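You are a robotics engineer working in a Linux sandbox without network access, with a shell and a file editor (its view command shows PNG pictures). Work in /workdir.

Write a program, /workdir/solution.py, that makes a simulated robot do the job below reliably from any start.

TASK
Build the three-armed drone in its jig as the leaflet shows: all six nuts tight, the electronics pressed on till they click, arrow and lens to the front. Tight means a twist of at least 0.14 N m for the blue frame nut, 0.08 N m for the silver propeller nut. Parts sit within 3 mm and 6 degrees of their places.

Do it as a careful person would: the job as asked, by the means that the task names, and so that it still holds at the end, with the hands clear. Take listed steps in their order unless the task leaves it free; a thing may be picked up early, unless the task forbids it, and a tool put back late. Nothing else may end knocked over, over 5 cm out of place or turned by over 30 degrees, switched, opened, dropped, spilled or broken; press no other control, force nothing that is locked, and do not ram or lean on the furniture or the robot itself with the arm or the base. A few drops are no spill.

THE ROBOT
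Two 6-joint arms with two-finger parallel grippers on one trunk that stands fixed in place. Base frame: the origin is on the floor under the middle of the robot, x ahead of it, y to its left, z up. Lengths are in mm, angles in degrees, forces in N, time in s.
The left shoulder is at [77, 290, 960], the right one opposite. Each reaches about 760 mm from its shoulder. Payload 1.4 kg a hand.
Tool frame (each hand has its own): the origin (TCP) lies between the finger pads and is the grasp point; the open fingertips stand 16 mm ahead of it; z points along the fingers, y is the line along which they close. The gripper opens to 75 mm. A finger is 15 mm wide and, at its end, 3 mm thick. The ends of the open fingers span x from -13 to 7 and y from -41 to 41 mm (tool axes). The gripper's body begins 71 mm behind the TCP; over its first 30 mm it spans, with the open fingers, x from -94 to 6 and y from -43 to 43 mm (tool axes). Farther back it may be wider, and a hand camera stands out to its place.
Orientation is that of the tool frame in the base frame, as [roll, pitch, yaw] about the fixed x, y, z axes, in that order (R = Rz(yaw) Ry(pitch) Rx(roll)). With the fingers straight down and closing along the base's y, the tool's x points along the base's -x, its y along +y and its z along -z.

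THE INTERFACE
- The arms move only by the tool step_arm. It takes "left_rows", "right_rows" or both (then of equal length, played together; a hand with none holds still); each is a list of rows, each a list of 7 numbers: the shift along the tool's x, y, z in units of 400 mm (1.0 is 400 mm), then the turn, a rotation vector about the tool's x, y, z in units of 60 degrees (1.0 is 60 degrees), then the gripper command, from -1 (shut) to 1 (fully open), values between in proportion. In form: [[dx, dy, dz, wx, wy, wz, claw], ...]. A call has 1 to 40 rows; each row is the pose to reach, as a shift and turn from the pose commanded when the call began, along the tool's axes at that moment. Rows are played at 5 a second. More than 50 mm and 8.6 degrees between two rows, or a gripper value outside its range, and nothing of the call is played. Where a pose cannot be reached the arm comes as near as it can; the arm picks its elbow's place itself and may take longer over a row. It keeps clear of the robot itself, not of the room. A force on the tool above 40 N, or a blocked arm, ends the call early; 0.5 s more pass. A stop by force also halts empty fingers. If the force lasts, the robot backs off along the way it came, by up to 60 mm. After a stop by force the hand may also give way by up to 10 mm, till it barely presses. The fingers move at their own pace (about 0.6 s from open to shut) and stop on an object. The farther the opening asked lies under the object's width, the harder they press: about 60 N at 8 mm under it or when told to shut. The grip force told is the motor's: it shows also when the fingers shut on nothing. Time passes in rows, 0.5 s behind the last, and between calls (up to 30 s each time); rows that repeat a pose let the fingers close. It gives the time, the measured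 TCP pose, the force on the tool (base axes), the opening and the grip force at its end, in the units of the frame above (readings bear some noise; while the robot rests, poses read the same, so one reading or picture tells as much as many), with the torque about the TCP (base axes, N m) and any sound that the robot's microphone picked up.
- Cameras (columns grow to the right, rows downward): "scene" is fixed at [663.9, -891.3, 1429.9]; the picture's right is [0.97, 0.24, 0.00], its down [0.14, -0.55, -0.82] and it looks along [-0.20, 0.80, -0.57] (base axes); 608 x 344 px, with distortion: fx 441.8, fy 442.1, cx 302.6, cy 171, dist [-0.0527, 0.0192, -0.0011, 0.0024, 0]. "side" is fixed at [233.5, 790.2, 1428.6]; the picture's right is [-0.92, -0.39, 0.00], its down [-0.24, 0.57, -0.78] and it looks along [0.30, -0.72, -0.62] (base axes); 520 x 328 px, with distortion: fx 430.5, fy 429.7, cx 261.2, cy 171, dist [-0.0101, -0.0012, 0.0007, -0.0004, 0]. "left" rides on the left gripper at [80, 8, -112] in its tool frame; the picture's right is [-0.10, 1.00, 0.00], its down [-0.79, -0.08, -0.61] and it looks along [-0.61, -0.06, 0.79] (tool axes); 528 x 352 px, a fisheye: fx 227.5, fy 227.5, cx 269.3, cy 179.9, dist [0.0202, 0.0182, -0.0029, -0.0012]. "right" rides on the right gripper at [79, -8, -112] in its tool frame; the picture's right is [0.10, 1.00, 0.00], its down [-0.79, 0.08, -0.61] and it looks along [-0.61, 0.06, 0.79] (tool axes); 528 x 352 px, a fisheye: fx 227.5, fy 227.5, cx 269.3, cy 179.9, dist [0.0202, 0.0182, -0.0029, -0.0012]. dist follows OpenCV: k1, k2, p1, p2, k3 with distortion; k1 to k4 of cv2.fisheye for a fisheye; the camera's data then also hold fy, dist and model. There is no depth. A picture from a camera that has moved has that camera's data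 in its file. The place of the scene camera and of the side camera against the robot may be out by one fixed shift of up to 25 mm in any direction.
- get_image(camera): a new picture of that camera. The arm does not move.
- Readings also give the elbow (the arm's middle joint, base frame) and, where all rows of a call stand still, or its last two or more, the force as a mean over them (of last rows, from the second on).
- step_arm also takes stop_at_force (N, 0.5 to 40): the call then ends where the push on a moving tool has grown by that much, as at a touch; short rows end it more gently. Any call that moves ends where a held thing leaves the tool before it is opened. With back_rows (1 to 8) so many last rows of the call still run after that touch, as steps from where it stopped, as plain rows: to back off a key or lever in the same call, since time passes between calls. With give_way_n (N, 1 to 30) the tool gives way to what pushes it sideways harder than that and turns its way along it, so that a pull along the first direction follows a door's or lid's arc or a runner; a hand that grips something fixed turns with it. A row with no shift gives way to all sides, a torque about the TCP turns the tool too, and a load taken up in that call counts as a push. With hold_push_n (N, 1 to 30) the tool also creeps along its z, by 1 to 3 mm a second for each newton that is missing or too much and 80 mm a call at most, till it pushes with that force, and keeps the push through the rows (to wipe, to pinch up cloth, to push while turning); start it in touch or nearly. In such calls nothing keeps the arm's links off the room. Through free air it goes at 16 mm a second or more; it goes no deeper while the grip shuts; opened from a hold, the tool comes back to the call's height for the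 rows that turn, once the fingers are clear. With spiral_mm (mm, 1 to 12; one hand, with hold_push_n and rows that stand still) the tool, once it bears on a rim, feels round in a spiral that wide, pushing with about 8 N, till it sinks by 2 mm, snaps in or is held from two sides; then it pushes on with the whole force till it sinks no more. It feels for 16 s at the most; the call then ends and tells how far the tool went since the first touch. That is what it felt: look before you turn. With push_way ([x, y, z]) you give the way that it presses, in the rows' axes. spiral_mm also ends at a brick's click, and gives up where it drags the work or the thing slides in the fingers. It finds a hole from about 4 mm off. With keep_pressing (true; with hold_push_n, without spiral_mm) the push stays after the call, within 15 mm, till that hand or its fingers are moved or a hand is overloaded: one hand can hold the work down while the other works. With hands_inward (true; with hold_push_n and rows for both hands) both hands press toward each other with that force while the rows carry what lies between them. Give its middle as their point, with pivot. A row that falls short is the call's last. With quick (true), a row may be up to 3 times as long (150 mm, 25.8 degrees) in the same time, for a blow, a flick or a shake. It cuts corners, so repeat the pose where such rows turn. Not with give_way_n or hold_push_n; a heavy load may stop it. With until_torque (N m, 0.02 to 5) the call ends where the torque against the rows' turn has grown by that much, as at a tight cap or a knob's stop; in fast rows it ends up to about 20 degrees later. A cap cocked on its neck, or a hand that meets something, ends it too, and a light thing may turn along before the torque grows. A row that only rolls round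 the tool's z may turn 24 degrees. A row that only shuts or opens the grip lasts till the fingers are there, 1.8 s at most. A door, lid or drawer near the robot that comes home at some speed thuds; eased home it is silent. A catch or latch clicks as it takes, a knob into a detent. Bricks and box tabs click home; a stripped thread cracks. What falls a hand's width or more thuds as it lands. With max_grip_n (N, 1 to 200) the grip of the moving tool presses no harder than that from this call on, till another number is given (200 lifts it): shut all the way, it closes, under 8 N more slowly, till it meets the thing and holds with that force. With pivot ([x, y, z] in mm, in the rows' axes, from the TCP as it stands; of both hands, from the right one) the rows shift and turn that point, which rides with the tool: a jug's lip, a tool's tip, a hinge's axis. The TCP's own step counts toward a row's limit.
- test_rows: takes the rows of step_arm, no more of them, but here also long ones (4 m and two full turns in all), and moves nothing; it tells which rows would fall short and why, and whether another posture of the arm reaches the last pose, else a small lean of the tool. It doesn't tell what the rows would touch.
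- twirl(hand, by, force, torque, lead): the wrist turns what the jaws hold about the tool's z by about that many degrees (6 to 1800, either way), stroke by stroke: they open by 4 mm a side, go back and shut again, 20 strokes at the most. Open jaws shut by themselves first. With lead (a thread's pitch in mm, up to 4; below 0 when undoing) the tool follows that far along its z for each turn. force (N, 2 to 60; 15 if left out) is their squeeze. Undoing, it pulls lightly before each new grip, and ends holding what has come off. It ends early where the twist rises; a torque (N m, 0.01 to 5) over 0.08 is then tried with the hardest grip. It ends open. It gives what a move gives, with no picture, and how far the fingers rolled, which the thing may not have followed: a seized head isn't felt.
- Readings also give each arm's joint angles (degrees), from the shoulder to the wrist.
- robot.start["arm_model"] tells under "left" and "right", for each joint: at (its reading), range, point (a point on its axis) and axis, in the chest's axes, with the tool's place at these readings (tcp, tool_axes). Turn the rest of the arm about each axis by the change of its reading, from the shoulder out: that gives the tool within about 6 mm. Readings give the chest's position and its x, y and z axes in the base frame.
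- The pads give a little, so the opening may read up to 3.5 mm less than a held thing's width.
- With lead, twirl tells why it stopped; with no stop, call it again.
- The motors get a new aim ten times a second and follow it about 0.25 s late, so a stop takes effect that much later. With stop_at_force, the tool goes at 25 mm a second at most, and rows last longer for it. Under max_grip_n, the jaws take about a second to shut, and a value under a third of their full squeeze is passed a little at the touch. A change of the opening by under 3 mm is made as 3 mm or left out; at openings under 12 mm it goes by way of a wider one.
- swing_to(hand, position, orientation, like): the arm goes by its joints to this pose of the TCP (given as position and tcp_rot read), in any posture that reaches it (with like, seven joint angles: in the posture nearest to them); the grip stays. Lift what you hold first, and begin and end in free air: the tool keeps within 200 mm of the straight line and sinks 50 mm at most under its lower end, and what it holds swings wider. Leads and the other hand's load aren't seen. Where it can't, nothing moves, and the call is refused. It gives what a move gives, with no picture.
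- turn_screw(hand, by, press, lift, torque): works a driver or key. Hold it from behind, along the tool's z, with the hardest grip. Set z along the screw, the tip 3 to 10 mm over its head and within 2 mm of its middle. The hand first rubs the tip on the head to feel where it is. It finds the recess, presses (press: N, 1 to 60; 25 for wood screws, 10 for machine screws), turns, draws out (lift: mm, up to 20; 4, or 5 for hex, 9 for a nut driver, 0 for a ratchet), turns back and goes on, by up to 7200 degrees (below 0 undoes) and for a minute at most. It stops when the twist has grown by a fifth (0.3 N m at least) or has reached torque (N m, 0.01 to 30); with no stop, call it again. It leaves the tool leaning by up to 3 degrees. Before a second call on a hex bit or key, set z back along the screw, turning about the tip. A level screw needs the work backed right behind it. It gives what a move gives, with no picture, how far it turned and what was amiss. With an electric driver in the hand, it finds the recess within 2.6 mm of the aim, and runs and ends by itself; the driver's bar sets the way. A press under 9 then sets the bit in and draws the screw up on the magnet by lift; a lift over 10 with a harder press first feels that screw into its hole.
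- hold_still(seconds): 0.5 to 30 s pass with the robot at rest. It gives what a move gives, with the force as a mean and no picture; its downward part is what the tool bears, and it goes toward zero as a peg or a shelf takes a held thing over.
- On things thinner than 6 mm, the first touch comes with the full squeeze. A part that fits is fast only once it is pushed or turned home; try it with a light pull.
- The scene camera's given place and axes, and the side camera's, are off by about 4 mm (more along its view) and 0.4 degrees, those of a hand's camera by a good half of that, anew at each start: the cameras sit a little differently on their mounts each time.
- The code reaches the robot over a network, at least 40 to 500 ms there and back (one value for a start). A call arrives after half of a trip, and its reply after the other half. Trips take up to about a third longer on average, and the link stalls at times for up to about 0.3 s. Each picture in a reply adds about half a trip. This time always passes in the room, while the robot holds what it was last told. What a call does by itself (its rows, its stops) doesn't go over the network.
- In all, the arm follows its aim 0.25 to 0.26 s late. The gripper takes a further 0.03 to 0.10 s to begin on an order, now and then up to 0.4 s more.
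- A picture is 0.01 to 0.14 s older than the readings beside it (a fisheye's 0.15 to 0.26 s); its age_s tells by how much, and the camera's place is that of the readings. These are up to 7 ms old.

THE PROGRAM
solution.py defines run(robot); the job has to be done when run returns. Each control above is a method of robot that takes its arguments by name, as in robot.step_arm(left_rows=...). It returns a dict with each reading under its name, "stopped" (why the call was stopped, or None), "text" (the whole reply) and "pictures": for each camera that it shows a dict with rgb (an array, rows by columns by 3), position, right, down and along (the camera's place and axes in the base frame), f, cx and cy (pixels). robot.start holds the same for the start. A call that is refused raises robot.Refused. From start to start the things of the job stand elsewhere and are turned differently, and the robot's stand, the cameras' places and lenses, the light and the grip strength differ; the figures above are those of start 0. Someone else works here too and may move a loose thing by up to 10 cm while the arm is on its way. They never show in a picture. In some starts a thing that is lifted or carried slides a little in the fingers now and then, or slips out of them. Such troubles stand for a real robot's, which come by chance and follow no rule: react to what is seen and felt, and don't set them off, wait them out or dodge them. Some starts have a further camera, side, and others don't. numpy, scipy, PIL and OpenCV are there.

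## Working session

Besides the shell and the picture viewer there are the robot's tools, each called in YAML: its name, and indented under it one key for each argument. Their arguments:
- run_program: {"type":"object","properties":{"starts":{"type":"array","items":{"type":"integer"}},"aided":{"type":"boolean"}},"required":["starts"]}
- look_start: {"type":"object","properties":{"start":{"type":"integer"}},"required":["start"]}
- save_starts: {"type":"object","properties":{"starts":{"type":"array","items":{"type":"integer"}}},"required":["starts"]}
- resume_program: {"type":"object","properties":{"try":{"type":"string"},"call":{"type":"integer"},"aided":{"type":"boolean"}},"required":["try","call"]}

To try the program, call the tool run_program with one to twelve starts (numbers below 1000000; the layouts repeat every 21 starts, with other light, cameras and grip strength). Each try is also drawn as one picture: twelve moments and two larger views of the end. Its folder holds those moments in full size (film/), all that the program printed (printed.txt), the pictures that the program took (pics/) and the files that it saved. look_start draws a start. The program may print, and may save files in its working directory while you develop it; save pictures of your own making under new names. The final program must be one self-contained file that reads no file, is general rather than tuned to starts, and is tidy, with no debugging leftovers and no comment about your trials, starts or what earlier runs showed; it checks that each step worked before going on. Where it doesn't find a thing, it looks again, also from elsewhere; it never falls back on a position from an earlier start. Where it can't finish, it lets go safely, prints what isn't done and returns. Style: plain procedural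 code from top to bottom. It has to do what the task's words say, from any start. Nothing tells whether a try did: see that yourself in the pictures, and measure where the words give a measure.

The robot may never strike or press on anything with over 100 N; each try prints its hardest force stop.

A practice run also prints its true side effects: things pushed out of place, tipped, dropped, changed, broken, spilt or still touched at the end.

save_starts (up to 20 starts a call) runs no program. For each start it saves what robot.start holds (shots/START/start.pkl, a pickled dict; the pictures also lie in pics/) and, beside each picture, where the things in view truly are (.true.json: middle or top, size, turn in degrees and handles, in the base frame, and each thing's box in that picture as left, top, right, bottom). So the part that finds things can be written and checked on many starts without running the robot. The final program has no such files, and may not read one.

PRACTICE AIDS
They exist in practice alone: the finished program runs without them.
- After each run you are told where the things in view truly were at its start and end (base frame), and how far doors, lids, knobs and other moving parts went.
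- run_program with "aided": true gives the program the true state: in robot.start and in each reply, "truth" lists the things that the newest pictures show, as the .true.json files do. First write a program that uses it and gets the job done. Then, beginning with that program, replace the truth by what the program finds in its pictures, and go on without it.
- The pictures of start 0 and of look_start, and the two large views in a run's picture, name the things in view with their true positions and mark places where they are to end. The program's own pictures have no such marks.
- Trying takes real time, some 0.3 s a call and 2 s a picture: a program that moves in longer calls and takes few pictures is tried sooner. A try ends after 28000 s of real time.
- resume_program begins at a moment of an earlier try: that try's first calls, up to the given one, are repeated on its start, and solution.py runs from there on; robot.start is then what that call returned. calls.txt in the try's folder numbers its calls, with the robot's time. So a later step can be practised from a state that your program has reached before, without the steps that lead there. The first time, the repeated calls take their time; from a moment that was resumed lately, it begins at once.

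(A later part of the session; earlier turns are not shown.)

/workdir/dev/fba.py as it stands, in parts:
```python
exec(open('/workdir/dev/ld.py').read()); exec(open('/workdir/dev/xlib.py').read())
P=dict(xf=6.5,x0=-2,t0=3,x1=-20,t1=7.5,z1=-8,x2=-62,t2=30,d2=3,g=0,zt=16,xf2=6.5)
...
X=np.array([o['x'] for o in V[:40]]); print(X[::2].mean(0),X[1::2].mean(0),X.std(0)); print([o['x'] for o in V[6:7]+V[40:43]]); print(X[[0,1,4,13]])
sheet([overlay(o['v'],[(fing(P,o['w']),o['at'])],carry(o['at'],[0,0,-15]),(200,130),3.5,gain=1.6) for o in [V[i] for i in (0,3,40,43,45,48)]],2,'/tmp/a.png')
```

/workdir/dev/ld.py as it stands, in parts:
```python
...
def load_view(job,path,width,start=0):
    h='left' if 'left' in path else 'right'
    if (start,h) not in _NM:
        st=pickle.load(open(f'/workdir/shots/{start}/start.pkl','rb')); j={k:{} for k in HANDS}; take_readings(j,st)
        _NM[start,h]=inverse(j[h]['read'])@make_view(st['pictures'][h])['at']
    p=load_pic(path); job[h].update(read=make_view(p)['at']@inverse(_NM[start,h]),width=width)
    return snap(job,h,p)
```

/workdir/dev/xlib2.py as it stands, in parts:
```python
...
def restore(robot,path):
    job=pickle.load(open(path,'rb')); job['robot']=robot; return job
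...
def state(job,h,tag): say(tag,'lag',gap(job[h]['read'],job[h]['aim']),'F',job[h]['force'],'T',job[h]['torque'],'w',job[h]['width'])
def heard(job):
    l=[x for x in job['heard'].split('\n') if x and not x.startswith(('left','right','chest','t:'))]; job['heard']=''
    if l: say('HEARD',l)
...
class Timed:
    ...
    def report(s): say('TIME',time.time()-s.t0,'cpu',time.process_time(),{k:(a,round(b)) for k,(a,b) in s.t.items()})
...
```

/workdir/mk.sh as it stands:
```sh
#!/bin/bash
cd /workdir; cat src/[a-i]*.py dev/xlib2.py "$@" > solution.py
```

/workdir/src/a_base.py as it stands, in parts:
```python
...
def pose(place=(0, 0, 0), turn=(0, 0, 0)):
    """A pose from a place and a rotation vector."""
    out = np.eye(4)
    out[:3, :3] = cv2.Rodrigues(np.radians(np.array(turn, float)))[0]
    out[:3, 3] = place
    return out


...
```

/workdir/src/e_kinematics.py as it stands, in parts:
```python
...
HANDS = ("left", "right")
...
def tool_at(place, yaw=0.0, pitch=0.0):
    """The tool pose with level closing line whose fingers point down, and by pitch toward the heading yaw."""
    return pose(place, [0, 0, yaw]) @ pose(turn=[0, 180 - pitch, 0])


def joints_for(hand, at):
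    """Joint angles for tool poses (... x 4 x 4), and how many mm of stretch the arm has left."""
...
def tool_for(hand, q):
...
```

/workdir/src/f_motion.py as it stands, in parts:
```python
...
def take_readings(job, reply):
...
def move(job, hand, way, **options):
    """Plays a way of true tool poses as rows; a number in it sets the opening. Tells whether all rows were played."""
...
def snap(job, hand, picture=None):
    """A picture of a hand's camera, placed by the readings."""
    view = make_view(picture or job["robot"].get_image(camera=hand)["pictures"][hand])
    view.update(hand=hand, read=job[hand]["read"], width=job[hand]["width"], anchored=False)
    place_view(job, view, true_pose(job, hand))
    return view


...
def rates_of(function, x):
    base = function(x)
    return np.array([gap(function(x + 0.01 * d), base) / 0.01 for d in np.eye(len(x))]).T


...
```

resume_program:
  try: "018_start0"
  call: 196
  aided: true

```text
start 0: the program crashed; ended at 448 s after 19 calls; force stops 0; side effects: none; picture: runs/019_start0/film.png
truly, at the start (base frame, mm): motor arm middle [349.0, -254.0, 764.0], turned -105.0 degrees; orange propeller middle [556.0, -216.0, 746.0], turned 111.0 degrees; motor arm middle [423.0, -230.0, 764.0], turned -88.0 degrees; orange propeller middle [608.0, -314.0, 746.0], turned -2.0 degrees; motor arm middle [469.0, -222.0, 764.0], turned -90.0 degrees; orange propeller middle [489.0, -362.0, 744.0], turned -12.0 degrees; upper frame plate middle [711.0, 297.0, 760.0], turned -105.0 degrees; blue frame nut middle [425.0, 155.0, 748.0], turned -6.0 degrees; blue frame nut middle [338.0, 118.0, 748.0], turned -95.0 degrees; blue frame nut middle [363.0, 173.0, 748.0], turned -94.0 degrees;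 silver propeller nut middle [536.0, -98.0, 751.0], turned -99.0 degrees; silver propeller nut middle [568.0, -138.0, 751.0], turned 36.0 degrees; silver propeller nut middle [678.0, 97.0, 751.0], turned 160.0 degrees; flight controller middle [410.0, 349.0, 749.0], turned 18.0 degrees; flight battery middle [443.0, 225.0, 751.0], turned -77.0 degrees; nose camera middle [348.0, -105.0, 752.0], turned 141.0 degrees
truly, at the end (base frame, mm): motor arm middle [473.0, -52.0, 795.0], turned -92.0 degrees; orange propeller middle [556.0, -216.0, 746.0], turned 111.0 degrees; motor arm middle [408.0, -132.0, 764.0], turned -57.0 degrees; orange propeller middle [608.0, -314.0, 746.0], turned -2.0 degrees; motor arm middle [571.0, 23.0, 795.0], turned -2.0 degrees; orange propeller middle [489.0, -362.0, 744.0], turned -12.0 degrees; upper frame plate middle [467.0, 24.0, 801.0], turned -90.0 degrees; blue frame nut middle [425.0, 155.0, 748.0], turned -6.0 degrees; blue frame nut middle [474.0, -19.0, 792.0], turned 16.0 degrees; blue frame nut middle [363.0, 173.0, 748.0], turned -94.0 degrees; silver propeller nut middle [536.0, -98.0, 751.0], turned -99.0 degrees; silver propeller nut middle [568.0, -138.0, 751.0], turned 36.0 degrees; silver propeller nut middle [678.0, 97.0, 751.0], turned 160.0 degrees; flight controller middle [410.0, 349.0, 749.0], turned 18.0 degrees; flight battery middle [443.0, 225.0, 751.0], turned -77.0 degrees; nose camera middle [348.0, -105.0, 752.0], turned 141.0 degrees
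, 'foot_top_z': [787.0, 799.0]}
   back t 7.3 lag [-0.33 -1.57  1.85  0.02 -0.22 -0.11] F [-2.4 -2.1  0.1] T [0.06 0.03 0.01] w 28.1
stroke 2 t 3.9 lag [-1.93  1.49  0.94  0.34  0.17  0.37] F [-3.3 -1.9 -0.1] T [-0.02 -0.02  0.05] w 16.5
   TRUTH {'centre': [475.0, -20.0, 793.0], 'size': [18.0, 18.0, 12.0], 'yaw': -170.0, 'tilt': 0, 'foot_top_z': [787.0, 799.0]}
   back t 7.1 lag [ 1.47  0.03  2.35  0.33 -0.59 -0.42] F [ 2.2  1.3 -0.6] T [-0.05  0.03 -0.01] w 28.4
stroke 3 t 3.6 lag [-1.43  1.39 -1.36  0.5  -0.08  0.53] F [-0.9  0.2  0.3] T [ 0.01 -0.02  0.02] w 16.2
   TRUTH {'centre': [475.0, -20.0, 792.0], 'size': [18.0, 18.0, 12.0], 'yaw': 7.0, 'tilt': 1, 'foot_top_z': [786.0, 798.0]}
   back t 6.5 lag [ 1.37 -2.17  1.65  0.22 -0.31 -0.35] F [-3.8 -2.7  0.9] T [-0.02 -0.04 -0.01] w 28.4
stroke 4 t 3.6 lag [-1.03  1.09 -0.26  0.5  -0.08  0.43] F [3.  2.1 0.6] T [-0.1   0.12  0.03] w 16.5
   TRUTH {'centre': [475.0, -19.0, 792.0], 'size': [18.0, 18.0, 12.0], 'yaw': -172.0, 'tilt': 0, 'foot_top_z': [786.0, 798.0]}
   back t 6.6 lag [ 1.07 -0.97  0.35  0.22 -0.31 -0.15] F [2.2 2.  0.4] T [-0.03  0.01 -0.03] w 28.4
stroke 5 t 4.3 lag [-1.23  0.59 -0.86  0.14 -0.06  1.09] F [-1.4  0.2  0.4] T [-0.03  0.01  0.08] w 16.8
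   TRUTH {'centre': [474.0, -19.0, 792.0], 'size': [18.0, 18.0, 12.0], 'yaw': 19.0, 'tilt': 0, 'foot_top_z': [786.0, 798.0]}
   back t 7.3 lag [ 1.07 -2.07  1.55  0.01 -0.22 -0.41] F [-1.9 -2.   0.3] T [-0.01 -0.01 -0.02] w 28.1
stroke 6 t 3.7 lag [-1.13  0.89  0.34  0.22 -0.01  0.49] F [-1.2 -0.3 -0.3] T [ 0.01 -0.03  0.08] w 17.2
   TRUTH {'centre': [475.0, -19.0, 792.0], 'size': [18.0, 18.0, 12.0], 'yaw': 18.0, 'tilt': 0, 'foot_top_z': [786.0, 798.0]}
   back t 6.4 lag [ 1.87 -3.37  1.35  0.08 -0.3  -0.23] F [-3.6 -2.9  0.1] T [ 0.03 -0.01 -0.01] w 28.1
stroke 7 t 3.1 lag [-1.63 -0.11  0.04  0.34  0.18  0.87] F [-1.8 -1.9  0.4] T [ 0.   -0.05  0.07] w 16.8
   TRUTH {'centre': [475.0, -19.0, 792.0], 'size': [18.0, 18.0, 12.0], 'yaw': 15.0, 'tilt': 0, 'foot_top_z': [786.0, 798.0]}
   back t 5.7 lag [-0.13 -2.17  1.15  0.15 -0.23 -0.23] F [-0.2 -1.   0.1] T [-0.01 -0.04 -0.06] w 27.7
DUMP near t None
Traceback (most recent call last):
  File "solution.py", line 966, in run
    t=robot.last['t']
      ~~~~~~~~~~^^^^^
KeyError: 't'
```

```bash
cd /workdir; sed "s/'size': [^]]*\], //; s/'foot_top_z.*//" $(ls -d runs/* | tail -1)/printed.txt | head -66
```

```text
stroke 0 t 3.8 lag [-1.33  0.49 -1.96 -0.08  0.49  0.28] F [-2.6 -1.9  0.7] T [ 0.02 -0.03  0.02] w 17.2
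   TRUTH {'centre': [475.0, -19.0, 794.0], 'yaw': -149.0, 'tilt': 0, 
   back t 7.2 lag [ 0.37 -1.37  1.25  0.08 -0.3  -0.33] F [-3.5 -2.1  0.2] T [ 0.02 -0.03 -0.02] w 28.4
stroke 1 t 3.8 lag [-2.13  1.49 -1.46  0.39  0.09  0.39] F [-0.8 -0.3 -0.2] T [-0.02  0.02  0.04] w 17.2
   TRUTH {'centre': [475.0, -20.0, 793.0], 'yaw': 21.0, 'tilt': 1, 
   back t 7.3 lag [-0.33 -1.57  1.85  0.02 -0.22 -0.11] F [-2.4 -2.1  0.1] T [0.06 0.03 0.01] w 28.1
stroke 2 t 3.9 lag [-1.93  1.49  0.94  0.34  0.17  0.37] F [-3.3 -1.9 -0.1] T [-0.02 -0.02  0.05] w 16.5
   TRUTH {'centre': [475.0, -20.0, 793.0], 'yaw': -170.0, 'tilt': 0, 
   back t 7.1 lag [ 1.47  0.03  2.35  0.33 -0.59 -0.42] F [ 2.2  1.3 -0.6] T [-0.05  0.03 -0.01] w 28.4
stroke 3 t 3.6 lag [-1.43  1.39 -1.36  0.5  -0.08  0.53] F [-0.9  0.2  0.3] T [ 0.01 -0.02  0.02] w 16.2
   TRUTH {'centre': [475.0, -20.0, 792.0], 'yaw': 7.0, 'tilt': 1, 
   back t 6.5 lag [ 1.37 -2.17  1.65  0.22 -0.31 -0.35] F [-3.8 -2.7  0.9] T [-0.02 -0.04 -0.01] w 28.4
stroke 4 t 3.6 lag [-1.03  1.09 -0.26  0.5  -0.08  0.43] F [3.  2.1 0.6] T [-0.1   0.12  0.03] w 16.5
   TRUTH {'centre': [475.0, -19.0, 792.0], 'yaw': -172.0, 'tilt': 0, 
   back t 6.6 lag [ 1.07 -0.97  0.35  0.22 -0.31 -0.15] F [2.2 2.  0.4] T [-0.03  0.01 -0.03] w 28.4
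stroke 5 t 4.3 lag [-1.23  0.59 -0.86  0.14 -0.06  1.09] F [-1.4  0.2  0.4] T [-0.03  0.01  0.08] w 16.8
   TRUTH {'centre': [474.0, -19.0, 792.0], 'yaw': 19.0, 'tilt': 0, 
   back t 7.3 lag [ 1.07 -2.07  1.55  0.01 -0.22 -0.41] F [-1.9 -2.   0.3] T [-0.01 -0.01 -0.02] w 28.1
stroke 6 t 3.7 lag [-1.13  0.89  0.34  0.22 -0.01  0.49] F [-1.2 -0.3 -0.3] T [ 0.01 -0.03  0.08] w 17.2
   TRUTH {'centre': [475.0, -19.0, 792.0], 'yaw': 18.0, 'tilt': 0, 
   back t 6.4 lag [ 1.87 -3.37  1.35  0.08 -0.3  -0.23] F [-3.6 -2.9  0.1] T [ 0.03 -0.01 -0.01] w 28.1
stroke 7 t 3.1 lag [-1.63 -0.11  0.04  0.34  0.18  0.87] F [-1.8 -1.9  0.4] T [ 0.   -0.05  0.07] w 16.8
   TRUTH {'centre': [475.0, -19.0, 792.0], 'yaw': 15.0, 'tilt': 0, 
   back t 5.7 lag [-0.13 -2.17  1.15  0.15 -0.23 -0.23] F [-0.2 -1.   0.1] T [-0.01 -0.04 -0.06] w 27.7
DUMP near t None
Traceback (most recent call last):
  File "solution.py", line 966, in run
    t=robot.last['t']
      ~~~~~~~~~~^^^^^
KeyError: 't'
```

```bash
cd /workdir && tail -1 runs/019_start0/calls.txt; cp runs/019_start0/near.pkl dev/near.pkl; cat > dev/x13.py <<'E'
def run(robot):
    robot=Timed(robot); job=restore(robot,'/workdir/dev/near.pkl'); h='right'; g=np.array([475.5,-19,794.]); job[h]['held']=None
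    c=np.array([475.7,-19,786.5]); snap(job,h)
    T=lambda yaw,pitch,z=0: tool_at(c+[0,0,7+z],yaw,pitch)@pose([-1-3*np.sin(np.radians(pitch)),0,4-16])
    pitch=12; y0=130
    for grip in (18,25,33,45,60,200):
        A=[T(y,pitch) for y in np.linspace(y0,y0-60,13)]
        move(job,h,[0,0],max_grip_n=grip); state(job,h,'grip %d %s'%(grip,robot.last['right_grasp_force']))
        for i in range(0,12,3):
            move(job,h,A[i+1:i+4]); state(job,h,'  turn %s'%[(t['yaw'],t['centre'][2]) for t in robot.truth if 'blue' in t['name'] and t['centre'][2]>760]); heard(job)
        move(job,h,[28]+A[::-2][1:])
    robot.report()
E
./mk.sh dev/x13.py
```

```text
215 448.1 s get_image
```

resume_program:
  try: "019_start0"
  call: 215
  aided: true

```text
start 0: the program ran to its end; ended at 507 s after 37 calls; force stops 0; side effects: none; picture: runs/020_start0/film.png
truly, at the start (base frame, mm): motor arm middle [349.0, -254.0, 764.0], turned -105.0 degrees; orange propeller middle [556.0, -216.0, 746.0], turned 111.0 degrees; motor arm middle [423.0, -230.0, 764.0], turned -88.0 degrees; orange propeller middle [608.0, -314.0, 746.0], turned -2.0 degrees; motor arm middle [469.0, -222.0, 764.0], turned -90.0 degrees; orange propeller middle [489.0, -362.0, 744.0], turned -12.0 degrees; upper frame plate middle [711.0, 297.0, 760.0], turned -105.0 degrees; blue frame nut middle [425.0, 155.0, 748.0], turned -6.0 degrees; blue frame nut middle [338.0, 118.0, 748.0], turned -95.0 degrees; blue frame nut middle [363.0, 173.0, 748.0], turned -94.0 degrees; silver propeller nut middle [536.0, -98.0, 751.0], turned -99.0 degrees; silver propeller nut middle [568.0, -138.0, 751.0], turned 36.0 degrees; silver propeller nut middle [678.0, 97.0, 751.0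], turned 160.0 degrees; flight controller middle [410.0, 349.0, 749.0], turned 18.0 degrees; flight battery middle [443.0, 225.0, 751.0], turned -77.0 degrees; nose camera middle [348.0, -105.0, 752.0], turned 141.0 degrees
truly, at the end (base frame, mm): motor arm middle [473.0, -51.0, 795.0], turned -92.0 degrees; orange propeller middle [556.0, -216.0, 746.0], turned 111.0 degrees; motor arm middle [408.0, -132.0, 764.0], turned -57.0 degrees; orange propeller middle [608.0, -314.0, 746.0], turned -2.0 degrees; motor arm middle [571.0, 22.0, 795.0], turned -3.0 degrees; orange propeller middle [489.0, -362.0, 744.0], turned -12.0 degrees; upper frame plate middle [468.0, 25.0, 801.0], turned -91.0 degrees; blue frame nut middle [425.0, 155.0, 748.0], turned -6.0 degrees; blue frame nut middle [475.0, -19.0, 792.0], turned -70.0 degrees; blue frame nut middle [363.0, 173.0, 748.0], turned -94.0 degrees; silver propeller nut middle [536.0, -98.0, 751.0], turned -99.0 degrees; silver propeller nut middle [568.0, -138.0, 751.0], turned 36.0 degrees; silver propeller nut middle [678.0, 97.0, 751.0], turned 160.0 degrees; flight controller middle [410.0, 349.0, 749.0], turned 18.0 degrees; flight battery middle [443.0, 225.0, 751.0], turned -77.0 degrees; nose camera middle [348.0, -105.0, 752.0], turned 141.0 degrees
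 0.07  0.15] w 17.2
  turn [(9.0, 792.0)] lag [-1.86 -2.12  0.91 -0.4   0.28  0.48] F [1.9 0.6 2.2] T [-0.01 -0.01  0.02] w 16.5
  turn [(9.0, 792.0)] lag [-2.58 -0.72  0.33 -0.14 -0.04  1.69] F [-3.2 -2.  -0.1] T [ 0.01 -0.02  0.26] w 16.2
grip 33 29.6 lag [ 0.97 -1.87  0.55  0.   -0.36 -0.23] F [1.2 0.9 0.9] T [-0.13  0.08 -0.03] w 16.2
  turn [(7.0, 792.0)] lag [-0.34 -1.16  0.07 -0.15 -0.1   1.43] F [0.6 0.5 1.1] T [-0.03  0.09  0.13] w 15.8
  turn [(-7.0, 792.0)] lag [-0.89 -1.37  0.49 -0.04 -0.16  2.19] F [1.2 1.  1.4] T [-0.06 -0.02  0.26] w 15.8
  turn [(-19.0, 792.0)] lag [-0.26 -2.22  0.71 -0.21  0.07  2.73] F [2.1 0.3 1.9] T [-0.07  0.07  0.47] w 15.8
  turn [(-21.0, 792.0)] lag [-1.88 -3.42  0.23 -0.68  0.24  1.81] F [ 1.2 -0.2  2.1] T [-0.09  0.06  0.24] w 16.8
grip 45 41.2 lag [ 0.77 -0.67  1.25  0.   -0.36 -0.03] F [-0.8 -1.5  1. ] T [ 0.02 -0.07  0.06] w 16.2
  turn [(-26.0, 792.0)] lag [ 0.66 -2.26  1.47 -0.28 -0.28  2.6 ] F [1.8 0.7 2.7] T [ 0.   -0.03  0.37] w 16.5
  turn [(-26.0, 792.0)] lag [-0.19 -1.57  1.39 -0.01 -0.35  1.75] F [2.6 1.9 1.4] T [-0.01  0.08  0.18] w 16.8
  turn [(-26.0, 792.0)] lag [-0.66 -0.02  0.41  0.19  0.05  1.23] F [-2.3 -1.7 -0.3] T [-0.04 -0.05  0.2 ] w 15.8
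  turn [(-27.0, 792.0)] lag [ 0.32  1.08  0.43  0.11 -0.23  3.47] F [ 0.  -0.6  0.5] T [-0.08  0.05  0.41] w 16.5
grip 60 60.3 lag [ 1.27 -1.37  1.55  0.02 -0.22 -0.21] F [-0.6 -0.6  0.3] T [ 0.06 -0.04  0.02] w 15.5
  turn [(-37.0, 792.0)] lag [ 0.36 -2.36  1.07 -0.28 -0.29  3.4 ] F [-0.1 -2.1 -0.1] T [-0.03  0.05  0.56] w 15.5
  turn [(-50.0, 792.0)] lag [-0.39 -2.57  1.09 -0.37 -0.53  4.13] F [-0.2 -1.1  0.7] T [-0.05  0.08  0.72] w 15.8
  turn [(-63.0, 792.0)] lag [-0.36 -3.32  1.61 -0.53 -0.22  4.77] F [3.8 0.9 2. ] T [-0.14  0.19  0.82] w 15.8
  turn [(-68.0, 792.0)] lag [-0.88 -1.72  1.83 -0.42 -0.27  4.03] F [3.3 0.3 1.9] T [-0.11  0.07  0.56] w 16.5
grip 200 59.2 lag [ 0.17 -1.07  0.85  0.   -0.36 -0.13] F [-0.5 -1.6 -0.4] T [0.05 0.01 0.09] w 15.8
  turn [(-69.0, 792.0)] lag [ 0.76 -2.36  0.37 -0.46 -0.6   3.86] F [0.6 0.  0.8] T [-0.12  0.    0.55] w 16.5
  turn [(-70.0, 792.0)] lag [-0.29 -1.07  0.89 -0.51 -0.36  2.27] F [3.  0.9 1.9] T [-0.11  0.13  0.27] w 16.5
  turn [(-70.0, 792.0)] lag [-0.56  0.48  0.71 -0.13 -0.13  2.29] F [ 0.3  0.1 -0.1] T [0.06 0.07 0.22] w 15.5
  turn [(-70.0, 792.0)] lag [ 0.42  1.68  0.83 -0.12 -0.66  4.26] F [3.4 0.7 1.6] T [-0.05  0.11  0.59] w 16.5
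TIME 68.22 cpu 0.63 {'get_image': (1, 1), 'step_arm': (36, 67)}
```

```bash
cd /workdir; sed "s/'size': [^]]*\], //; s/'foot_top_z.*//" $(ls -d runs/* | tail -1)/printed.txt | head -16
```

```text
grip 18 16.6 lag [ 0.17 -1.17 -0.65  0.14 -0.37 -0.25] F [-0.8 -0.1  0.9] T [-0.03 -0.04  0.02] w 16.2
  turn [(15.0, 792.0)] lag [-1.54 -0.06 -1.03 -0.19 -0.02  1.25] F [-1.7 -1.8 -0.1] T [-0.04  0.04  0.08] w 16.8
  turn [(15.0, 792.0)] lag [ 0.01 -0.27 -0.31  0.33  0.02  1.11] F [3.3 2.  0. ] T [-0.05  0.1   0.05] w 17.2
  turn [(15.0, 792.0)] lag [-1.26 -0.02 -1.09  0.31  0.33  0.4 ] F [-0.4 -0.1 -0.1] T [-0.01  0.   -0.01] w 16.2
  turn [(14.0, 792.0)] lag [-0.98  1.08 -0.87  0.02  0.11  1.14] F [1.7 1.1 0.7] T [0.03 0.01 0.11] w 16.8
grip 25 21.0 lag [-0.03 -1.07  1.15  0.03 -0.08 -0.08] F [-1.1  0.1  0.2] T [ 0.01 -0.02 -0.01] w 15.8
  turn [(10.0, 792.0)] lag [-0.04 -1.66  1.27 -0.15  0.11  1.37] F [ 3.1 -0.2  0.9] T [-0.02  0.08  0.17] w 16.2
  turn [(9.0, 792.0)] lag [-0.49 -1.87  1.39 -0.08  0.03  1.04] F [2.8 0.6 2.4] T [-0.02  0.07  0.15] w 17.2
  turn [(9.0, 792.0)] lag [-1.86 -2.12  0.91 -0.4   0.28  0.48] F [1.9 0.6 2.2] T [-0.01 -0.01  0.02] w 16.5
  turn [(9.0, 792.0)] lag [-2.58 -0.72  0.33 -0.14 -0.04  1.69] F [-3.2 -2.  -0.1] T [ 0.01 -0.02  0.26] w 16.2
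grip 33 29.6 lag [ 0.97 -1.87  0.55  0.   -0.36 -0.23] F [1.2 0.9 0.9] T [-0.13  0.08 -0.03] w 16.2
  turn [(7.0, 792.0)] lag [-0.34 -1.16  0.07 -0.15 -0.1   1.43] F [0.6 0.5 1.1] T [-0.03  0.09  0.13] w 15.8
  turn [(-7.0, 792.0)] lag [-0.89 -1.37  0.49 -0.04 -0.16  2.19] F [1.2 1.  1.4] T [-0.06 -0.02  0.26] w 15.8
  turn [(-19.0, 792.0)] lag [-0.26 -2.22  0.71 -0.21  0.07  2.73] F [2.1 0.3 1.9] T [-0.07  0.07  0.47] w 15.8
  turn [(-21.0, 792.0)] lag [-1.88 -3.42  0.23 -0.68  0.24  1.81] F [ 1.2 -0.2  2.1] T [-0.09  0.06  0.24] w 16.8
grip 45 41.2 lag [ 0.77 -0.67  1.25  0.   -0.36 -0.03] F [-0.8 -1.5  1. ] T [ 0.02 -0.07  0.06] w 16.2
```

```bash
cd /workdir
ls runs/*/log.pkl; cat > /tmp/t.py <<'E'
exec(open('dev/ld.py').read())
import glob
D=[];Tq=[]
for f in glob.glob('runs/00[6-9]*/log.pkl')+glob.glob('runs/01[12]*/log.pkl'):
    for tag,r,aim in pickle.load(open(f,'rb')):
        if 'pictures' in r or r.get('stopped'): continue
        j={k:{} for k in HANDS}; take_readings(j,r)
        for h in HANDS:
            if 'read' not in j[h]: continue
            q,s=joints_for(h,j[h]['read']); qa,sa=joints_for(h,aim[h])
            if min(s,sa)<10 or np.abs(qa-q).max()>8 or np.abs(qa-q).max()<1e-3: continue
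            J=rates_of(lambda q:tool_for(h,q),q); J=J*np.r_[[np.degrees(1)/1000]*3,[1]*3][:,None]
            D.append(q-qa); Tq.append(J.T@np.r_[j[h]['force'],j[h]['torque']])
D=np.array(D);Tq=np.array(Tq); print(len(D))
for k in range(6):
    a=np.polyfit(D[:,k],Tq[:,k],1); print(k,a,'Nm/rad',np.degrees(a[0]),'corr',np.corrcoef(D[:,k],Tq[:,k])[0,1],'range',np.percentile(D[:,k],[1,50,99]),'res',np.std(Tq[:,k]-np.polyval(a,D[:,k])))
import matplotlib; matplotlib.use('Agg')
import matplotlib.pyplot as plt
fig,ax=plt.subplots(2,3,figsize=(13,7))
for k in range(6): ax.flat[k].plot(D[:,k],Tq[:,k],'.',ms=3); ax.flat[k].grid()
plt.tight_layout(); plt.savefig('/tmp/a.png',dpi=80)
E
python3 /tmp/t.py 2>&1 | tail -9
```

```text
runs/003_start0/log.pkl
runs/004_start0/log.pkl
runs/005_start2/log.pkl
runs/005_start3/log.pkl
runs/005_start6/log.pkl
runs/006_start0/log.pkl
runs/007_start0/log.pkl
runs/008_start0/log.pkl
runs/008_start5/log.pkl
runs/009_start3/log.pkl
2 [0.11 0.01] Nm/rad 6.036313511956269 corr 0.16265511902396557 range [-1.33 -0.03  1.05] res 0.28481132321197683
3 [0.03 0.02] Nm/rad 1.741603468837235 corr 0.0649309365666942 range [-0.75  0.05  1.86] res 0.20342580920626993
4 [0.03 0.  ] Nm/rad 1.7920069643133307 corr 0.037384000911091 range [-0.3   0.09  0.32] res 0.08822963486299627
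5 [ 0.01 -0.  ] Nm/rad 0.6635568799412412 corr 0.05510897329907027 range [-0.48 -0.01  0.43] res 0.034538586460121826
Traceback (most recent call last):
  File "/tmp/t.py", line 17, in <module>
    import matplotlib; matplotlib.use('Agg')
    ^^^^^^^^^^^^^^^^^
ModuleNotFoundError: No module named 'matplotlib'
```

```bash
cd /workdir; ls; wc -l src/*.py dev/xlib2.py; cat mk.sh
```

```text
dev
mk.sh
pics
runs
shots
solution.py
src
start0
   54 src/a_base.py
   68 src/b_solids.py
   81 src/c_models.py
  182 src/d_vision.py
   47 src/e_kinematics.py
  152 src/f_motion.py
  176 src/h_planning.py
  124 src/i_handling.py
   72 dev/xlib2.py
  956 total
#!/bin/bash
cd /workdir; cat src/[a-i]*.py dev/xlib2.py "$@" > solution.py
```

```bash
cd /workdir; cat src/a_base.py src/b_solids.py src/c_models.py
```

```text
import functools

import cv2
import numpy as np
from scipy.spatial.transform import Rotation

# ---------------------------------------------------------------- poses (4 x 4 matrices; mm and degrees)

UP = np.array([0.0, 0.0, 1.0])


def pose(place=(0, 0, 0), turn=(0, 0, 0)):
    """A pose from a place and a rotation vector."""
    out = np.eye(4)
    out[:3, :3] = cv2.Rodrigues(np.radians(np.array(turn, float)))[0]
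    out[:3, 3] = place
    return out


def inverse(a):
    out = np.eye(4)
    out[:3, :3] = a[:3, :3].T
    out[:3, 3] = -a[:3, :3].T @ a[:3, 3]
    return out


def carry(a, points):
    return np.asarray(points, float) @ a[:3, :3].T + a[:3, 3]


def turn_of(a):
    return Rotation.from_matrix(a[:3, :3]).as_rotvec(degrees=True)


def heading(a):
    return np.degrees(np.arctan2(a[1, 0] - a[0, 1], a[0, 0] + a[1, 1]))


def lean(a):
    return np.degrees(np.arccos(np.clip(a[2, 2], -1, 1)))


def about(point, shift=(0, 0, 0), turn=(0, 0, 0)):
    """The motion that turns about a point and then shifts."""
    return pose(np.add(point, shift), turn) @ pose(-np.asarray(point, float))


def unit(v):
    return v / (np.linalg.norm(v, axis=-1, keepdims=True) + 1e-12)


def wrap(angle, period=360.0):
    return (angle + period / 2) % period - period / 2


# ---------------------------------------------------------------- shapes, made of convex solids

def rect(x0, x1, y0, y1):
    return np.array([[x0, y0], [x1, y0], [x1, y1], [x0, y1]], float)


def disc(radius, x=0.0, y=0.0, corners=16):
    a = np.arange(corners) * 2 * np.pi / corners
    radius *= 2 / (1 + np.cos(np.pi / corners)) if corners > 8 else 1
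    return np.c_[x + radius * np.cos(a), y + radius * np.sin(a)]


def solid(outline, z0, z1, colour, top=None, at=None, trust=1.0):
    """A prism or frustum over a convex outline; trust is how much its edges count in a fit."""
    n = len(outline)
    top = outline if top is None else top
    v = np.r_[np.c_[outline, np.full(n, z0)], np.c_[top, np.full(n, z1)]]
    v = v if at is None else carry(at, v)
    i = np.arange(n)
    j = (i + 1) % n
    cap = np.cross(v[1] - v[0], v[2] - v[1])
    normals = unit(np.r_[np.cross(v[j + n] - v[i], v[i + n] - v[j]), [-cap, cap]])
    offsets = np.sum(normals * v[np.r_[i, 0, n]], 1)
    edges = np.r_[np.c_[i, j, i, np.full(n, n)], np.c_[i + n, j + n, i, np.full(n, n + 1)], np.c_[j, j + n, i, j]]
    middle = (v.min(0) + v.max(0)) / 2
    return dict(v=v, normals=normals, offsets=offsets, edges=edges, colour=np.array(colour, float), trust=trust,
                middle=middle, radius=np.linalg.norm(v - middle, axis=1).max())


def rod(radius, z0, z1, colour, x=0.0, y=0.0, top=None, **more):
    return solid(disc(radius, x, y), z0, z1, colour, None if top is None else disc(top, x, y), **more)


def shape(solids):
    """Solids with their edges packed into arrays."""
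    return dict(solids=solids,
                a=np.concatenate([s["v"][s["edges"][:, 0]] for s in solids]),
                b=np.concatenate([s["v"][s["edges"][:, 1]] for s in solids]),
                n1=np.concatenate([s["normals"][s["edges"][:, 2]] for s in solids]),
                n2=np.concatenate([s["normals"][s["edges"][:, 3]] for s in solids]),
                owner=np.concatenate([np.full(len(s["edges"]), k) for k, s in enumerate(solids)]),
                middle=np.array([s["middle"] for s in solids]), radius=np.array([s["radius"] for s in solids]),
                colour=np.array([s["colour"] for s in solids]), trust=np.array([s["trust"] for s in solids]))


def cast(bodies, eye, rays):
    """What each ray meets first among (shape, pose) bodies: distance, body, solid, normal and colour."""
    far = np.full(len(rays), np.inf)
    body, part = np.full(len(rays), -1), np.full(len(rays), -1)
    normal, colour = np.tile(UP, (len(rays), 1)), np.tile(np.array(MAT, float), (len(rays), 1))
    for b, (form, at) in enumerate(bodies):
        o, d = carry(inverse(at), eye), rays @ at[:3, :3]
        to = form["middle"] - o
        square = np.sum(to * to, 1) - form["radius"] ** 2
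        near = (to @ d.T > np.sqrt(np.maximum(square, 0))[:, None]) | (square < 0)[:, None]
        for k in np.flatnonzero(near.any(1)):
            s, i = form["solids"][k], np.flatnonzero(near[k])
            slope = d[i] @ s["normals"].T + 1e-12
            t = (s["offsets"] - s["normals"] @ o) / slope
            entry = np.where(slope < 0, t, -np.inf)
            face, t_in = entry.argmax(1), entry.max(1)
            hit = (t_in < np.where(slope > 0, t, np.inf).min(1)) & (t_in > 0) & (t_in < far[i])
            i = i[hit]
            far[i], body[i], part[i], colour[i] = t_in[hit], b, k, s["colour"]
            normal[i] = s["normals"][face[hit]] @ at[:3, :3].T
    return far, body, part, normal, colour * (0.74 + 0.26 * normal[:, 2:])

# ---------------------------------------------------------------- the kit (drone axes: x to the tail, z up)

MAT, WOOD, CARBON, STEEL = (128, 128, 128), (205, 178, 125), (58, 58, 60), (160, 160, 160)
BLUE, NAVY, RED, YELLOW, WHITE = (35, 95, 180), (45, 42, 110), (195, 40, 35), (215, 180, 30), (215, 215, 215)
GREEN, PURPLE, BRASS, BLACK, ORANGE = (35, 125, 60), (120, 70, 180), (160, 110, 35), (25, 25, 27), (230, 105, 35)
MAT_TOP = 742.0
STUDS = [(0, 44), (0, -44), (64, 0)]
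PINS = [(0, 20), (0, -20), (40, 0)]
POCKETS = {"camera": (-76, 6, 8, 9.5), "battery": (-42, 0, 14, 27), "controller": (2, 0, 17, 17),
           "receiver": (38, 15, 7, 9)}


def chamfered(x0, x1, y, c):
    return np.array([[x0 + c, -y], [x1 - c, -y], [x1, c - y], [x1, y - c], [x1 - c, y], [x0 + c, y], [x0, y - c], [x0, c - y]])


def peg(radius, z0, z1, colour, x=0.0, y=0.0, trust=0.5):
    return [rod(radius, z0, z1 - 2, colour, x, y, trust=trust), rod(radius, z1 - 2, z1, colour, x, y, radius / 2, trust=0)]


def bore(radius, z, x=0.0, y=0.0, trust=1.0):
    return rod(radius, z - 1, z + 0.05, (14, 14, 20), x, y, trust=trust)


def jig_shape():
    solids = [solid(rect(-64.2, 64.2, -36.3, 36.3), -0.5, 5, WOOD), solid(rect(-18.3, 18.3, -135.2, 135.2), -0.5, 5, WOOD),
              solid(rect(60, 155.2, -18.3, 18.3), -0.5, 5, WOOD),
              solid(chamfered(-61.8, 75.6, 29.8, 2.5), 27.5, 30, CARBON), solid(rect(-11.8, 11.8, -55.7, 55.7), 27.5, 30, CARBON)]
    solids += [solid(rect(x - 10, x + 10, y - 10, y + 10), 5, 30, WOOD) for x, y in ((0, 118), (0, -118), (138.2, 0))]
    solids += [solid(rect(x - 8.2, x + 8.2, y - 8.2, y + 8.2), 5, 27.5, (135, 135, 130), trust=0.3)
               for x in (-50, 50) for y in (-22, 22)]
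    for stud, pin in zip(STUDS, PINS):
        solids += peg(2.5, 30, 55.5, STEEL, *stud) + [rod(2, 30, 38.4, STEEL, *pin, trust=0.4)]
    return shape(solids)


def plate_shape():
    solids = [solid(rect(-89.9, 75.9, -29.9, 29.9), 0, 2.5, CARBON), solid(rect(-11.9, 11.9, -55.9, 55.9), 0, 2.5, CARBON),
              *peg(2, 2.5, 36, BLACK, 38, -19, 1), rod(4.2, 2.5, 6, BRASS, -78, -21), rod(2.5, 6, 14.5, BRASS, -78, -21)]
    solids += [bore(2.5, 2.5, x, y, 0.3) for x, y in STUDS]
    for x, y, a, b in POCKETS.values():
        a, b = a + 0.5, b + 0.5
        solids += [solid(side, 2.5, 6, (84, 84, 88), trust=0.3) for side in (
            rect(x - a - 1.8, x - a, y - b - 1.8, y + b + 1.8), rect(x + a, x + a + 1.8, y - b - 1.8, y + b + 1.8),
            rect(x - a, x + a, y - b - 1.8, y - b), rect(x - a, x + a, y + b, y + b + 1.8))]
    return shape(solids)


def propeller_shape():
    half = np.array([[5, 4.7], [15, 7.3], [27, 7.6], [40, 6.1], [47, 4.1], [50.5, 1]])
    blade = np.r_[half * [1, -1], half[::-1]]
    return shape([rod(7, 0, 8, ORANGE), bore(2, 8)] + [
        solid(blade, -0.4, 0.4, ORANGE, at=pose(turn=[0, 0, a]) @ pose([0, 0, 3.5], [17, 0, 0])) for a in (0, 180)])


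SHAPES = {
    "jig": jig_shape(), "plate": plate_shape(), "propeller": propeller_shape(),
    "arm": shape([solid(rect(-32, 74, -7, 7), 0, 8.8, NAVY), rod(13.3, 0, 8.8, NAVY, 82), rod(10.5, 8.8, 21.5, BLACK, 82, trust=0.3),
                  rod(11.6, 21.5, 24.4, RED, 82), *peg(2.6, 24.4, 43.5, STEEL, 82), solid(rect(29.8, 54, -5.9, 5.9), 8.8, 12.8, RED),
                  solid(rect(40.3, 44.1, -7.1, 7.1), 0, 13.4, YELLOW), bore(2.1, 8.8), bore(2.1, 8.8, -24)]),
    "frame nut": shape([rod(8.6, 0.7, 11.8, BLUE), rod(7, 0, 0.7, BLUE, trust=0), bore(2.3, 11.8)]),
    "propeller nut": shape([rod(8.1, 0, 11, (150, 145, 138)), rod(8.1, 11, 16, (165, 160, 152), top=5.5),
                            rod(5.5, 16, 19, (175, 170, 162), top=1.5)]),
    "controller": shape([solid(chamfered(-17, 17, 17, 1.5), 0, 14, WHITE), solid(rect(-0.5, 11.3, -3.6, 3.6), 13, 14.1, RED),
                         solid(np.array([[-12.7, 0], [-0.5, -10.4], [-0.5, 10.4]]), 13, 14.1, RED)]),
    "battery": shape([solid(chamfered(-13.8, 13.8, 26.6, 1), 0, 17.5, YELLOW)]),
    "camera": shape([solid(rect(-8, 8, -9.3, 9.3), 0, 20, RED), rod(5.5, 8, 17.3, (35, 35, 35), at=pose([0, 0, 13], [0, -90, 0]))]),
    "receiver": shape([solid(rect(-6.8, 6.8, -8.8, 8.8), 0, 14, GREEN)]),
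    "antenna": shape([rod(5.7, 0, 8, BRASS), rod(1.8, 8, 36.5, BLACK), rod(7.3, 36.5, 48, PURPLE), rod(7.3, 48, 51, PURPLE, top=4, trust=0.3)]),
    "GPS": shape([rod(5.3, 0, 10, BLACK), rod(12.7, 10, 16, (35, 35, 35)), rod(12.7, 16, 19.5, (40, 40, 40), top=9.7)]),
}


def finger_shape(opening):
    """The two fingers as the cameras show them, and the gripper's body, in the tool's axes."""
    solids = [solid(rect(-94, 14, -62, 62), -130, -62, (62, 62, 62), trust=0)]
    for side in (1, -1):
        tip, waist, root = (rect(x, 6.8, *sorted((side * (opening / 2 + a), side * (opening / 2 + b))))
                            for x, a, b in ((-4.3, 0, 2.1), (-25.3, 0, 6.9), (-66, 3.1, 29)))
        solids += [solid(waist, -12.8, 13.9, (62, 62, 62), tip), solid(root, -62, -12.8, (62, 62, 62), waist, trust=0.3)]
    return shape(solids)
```

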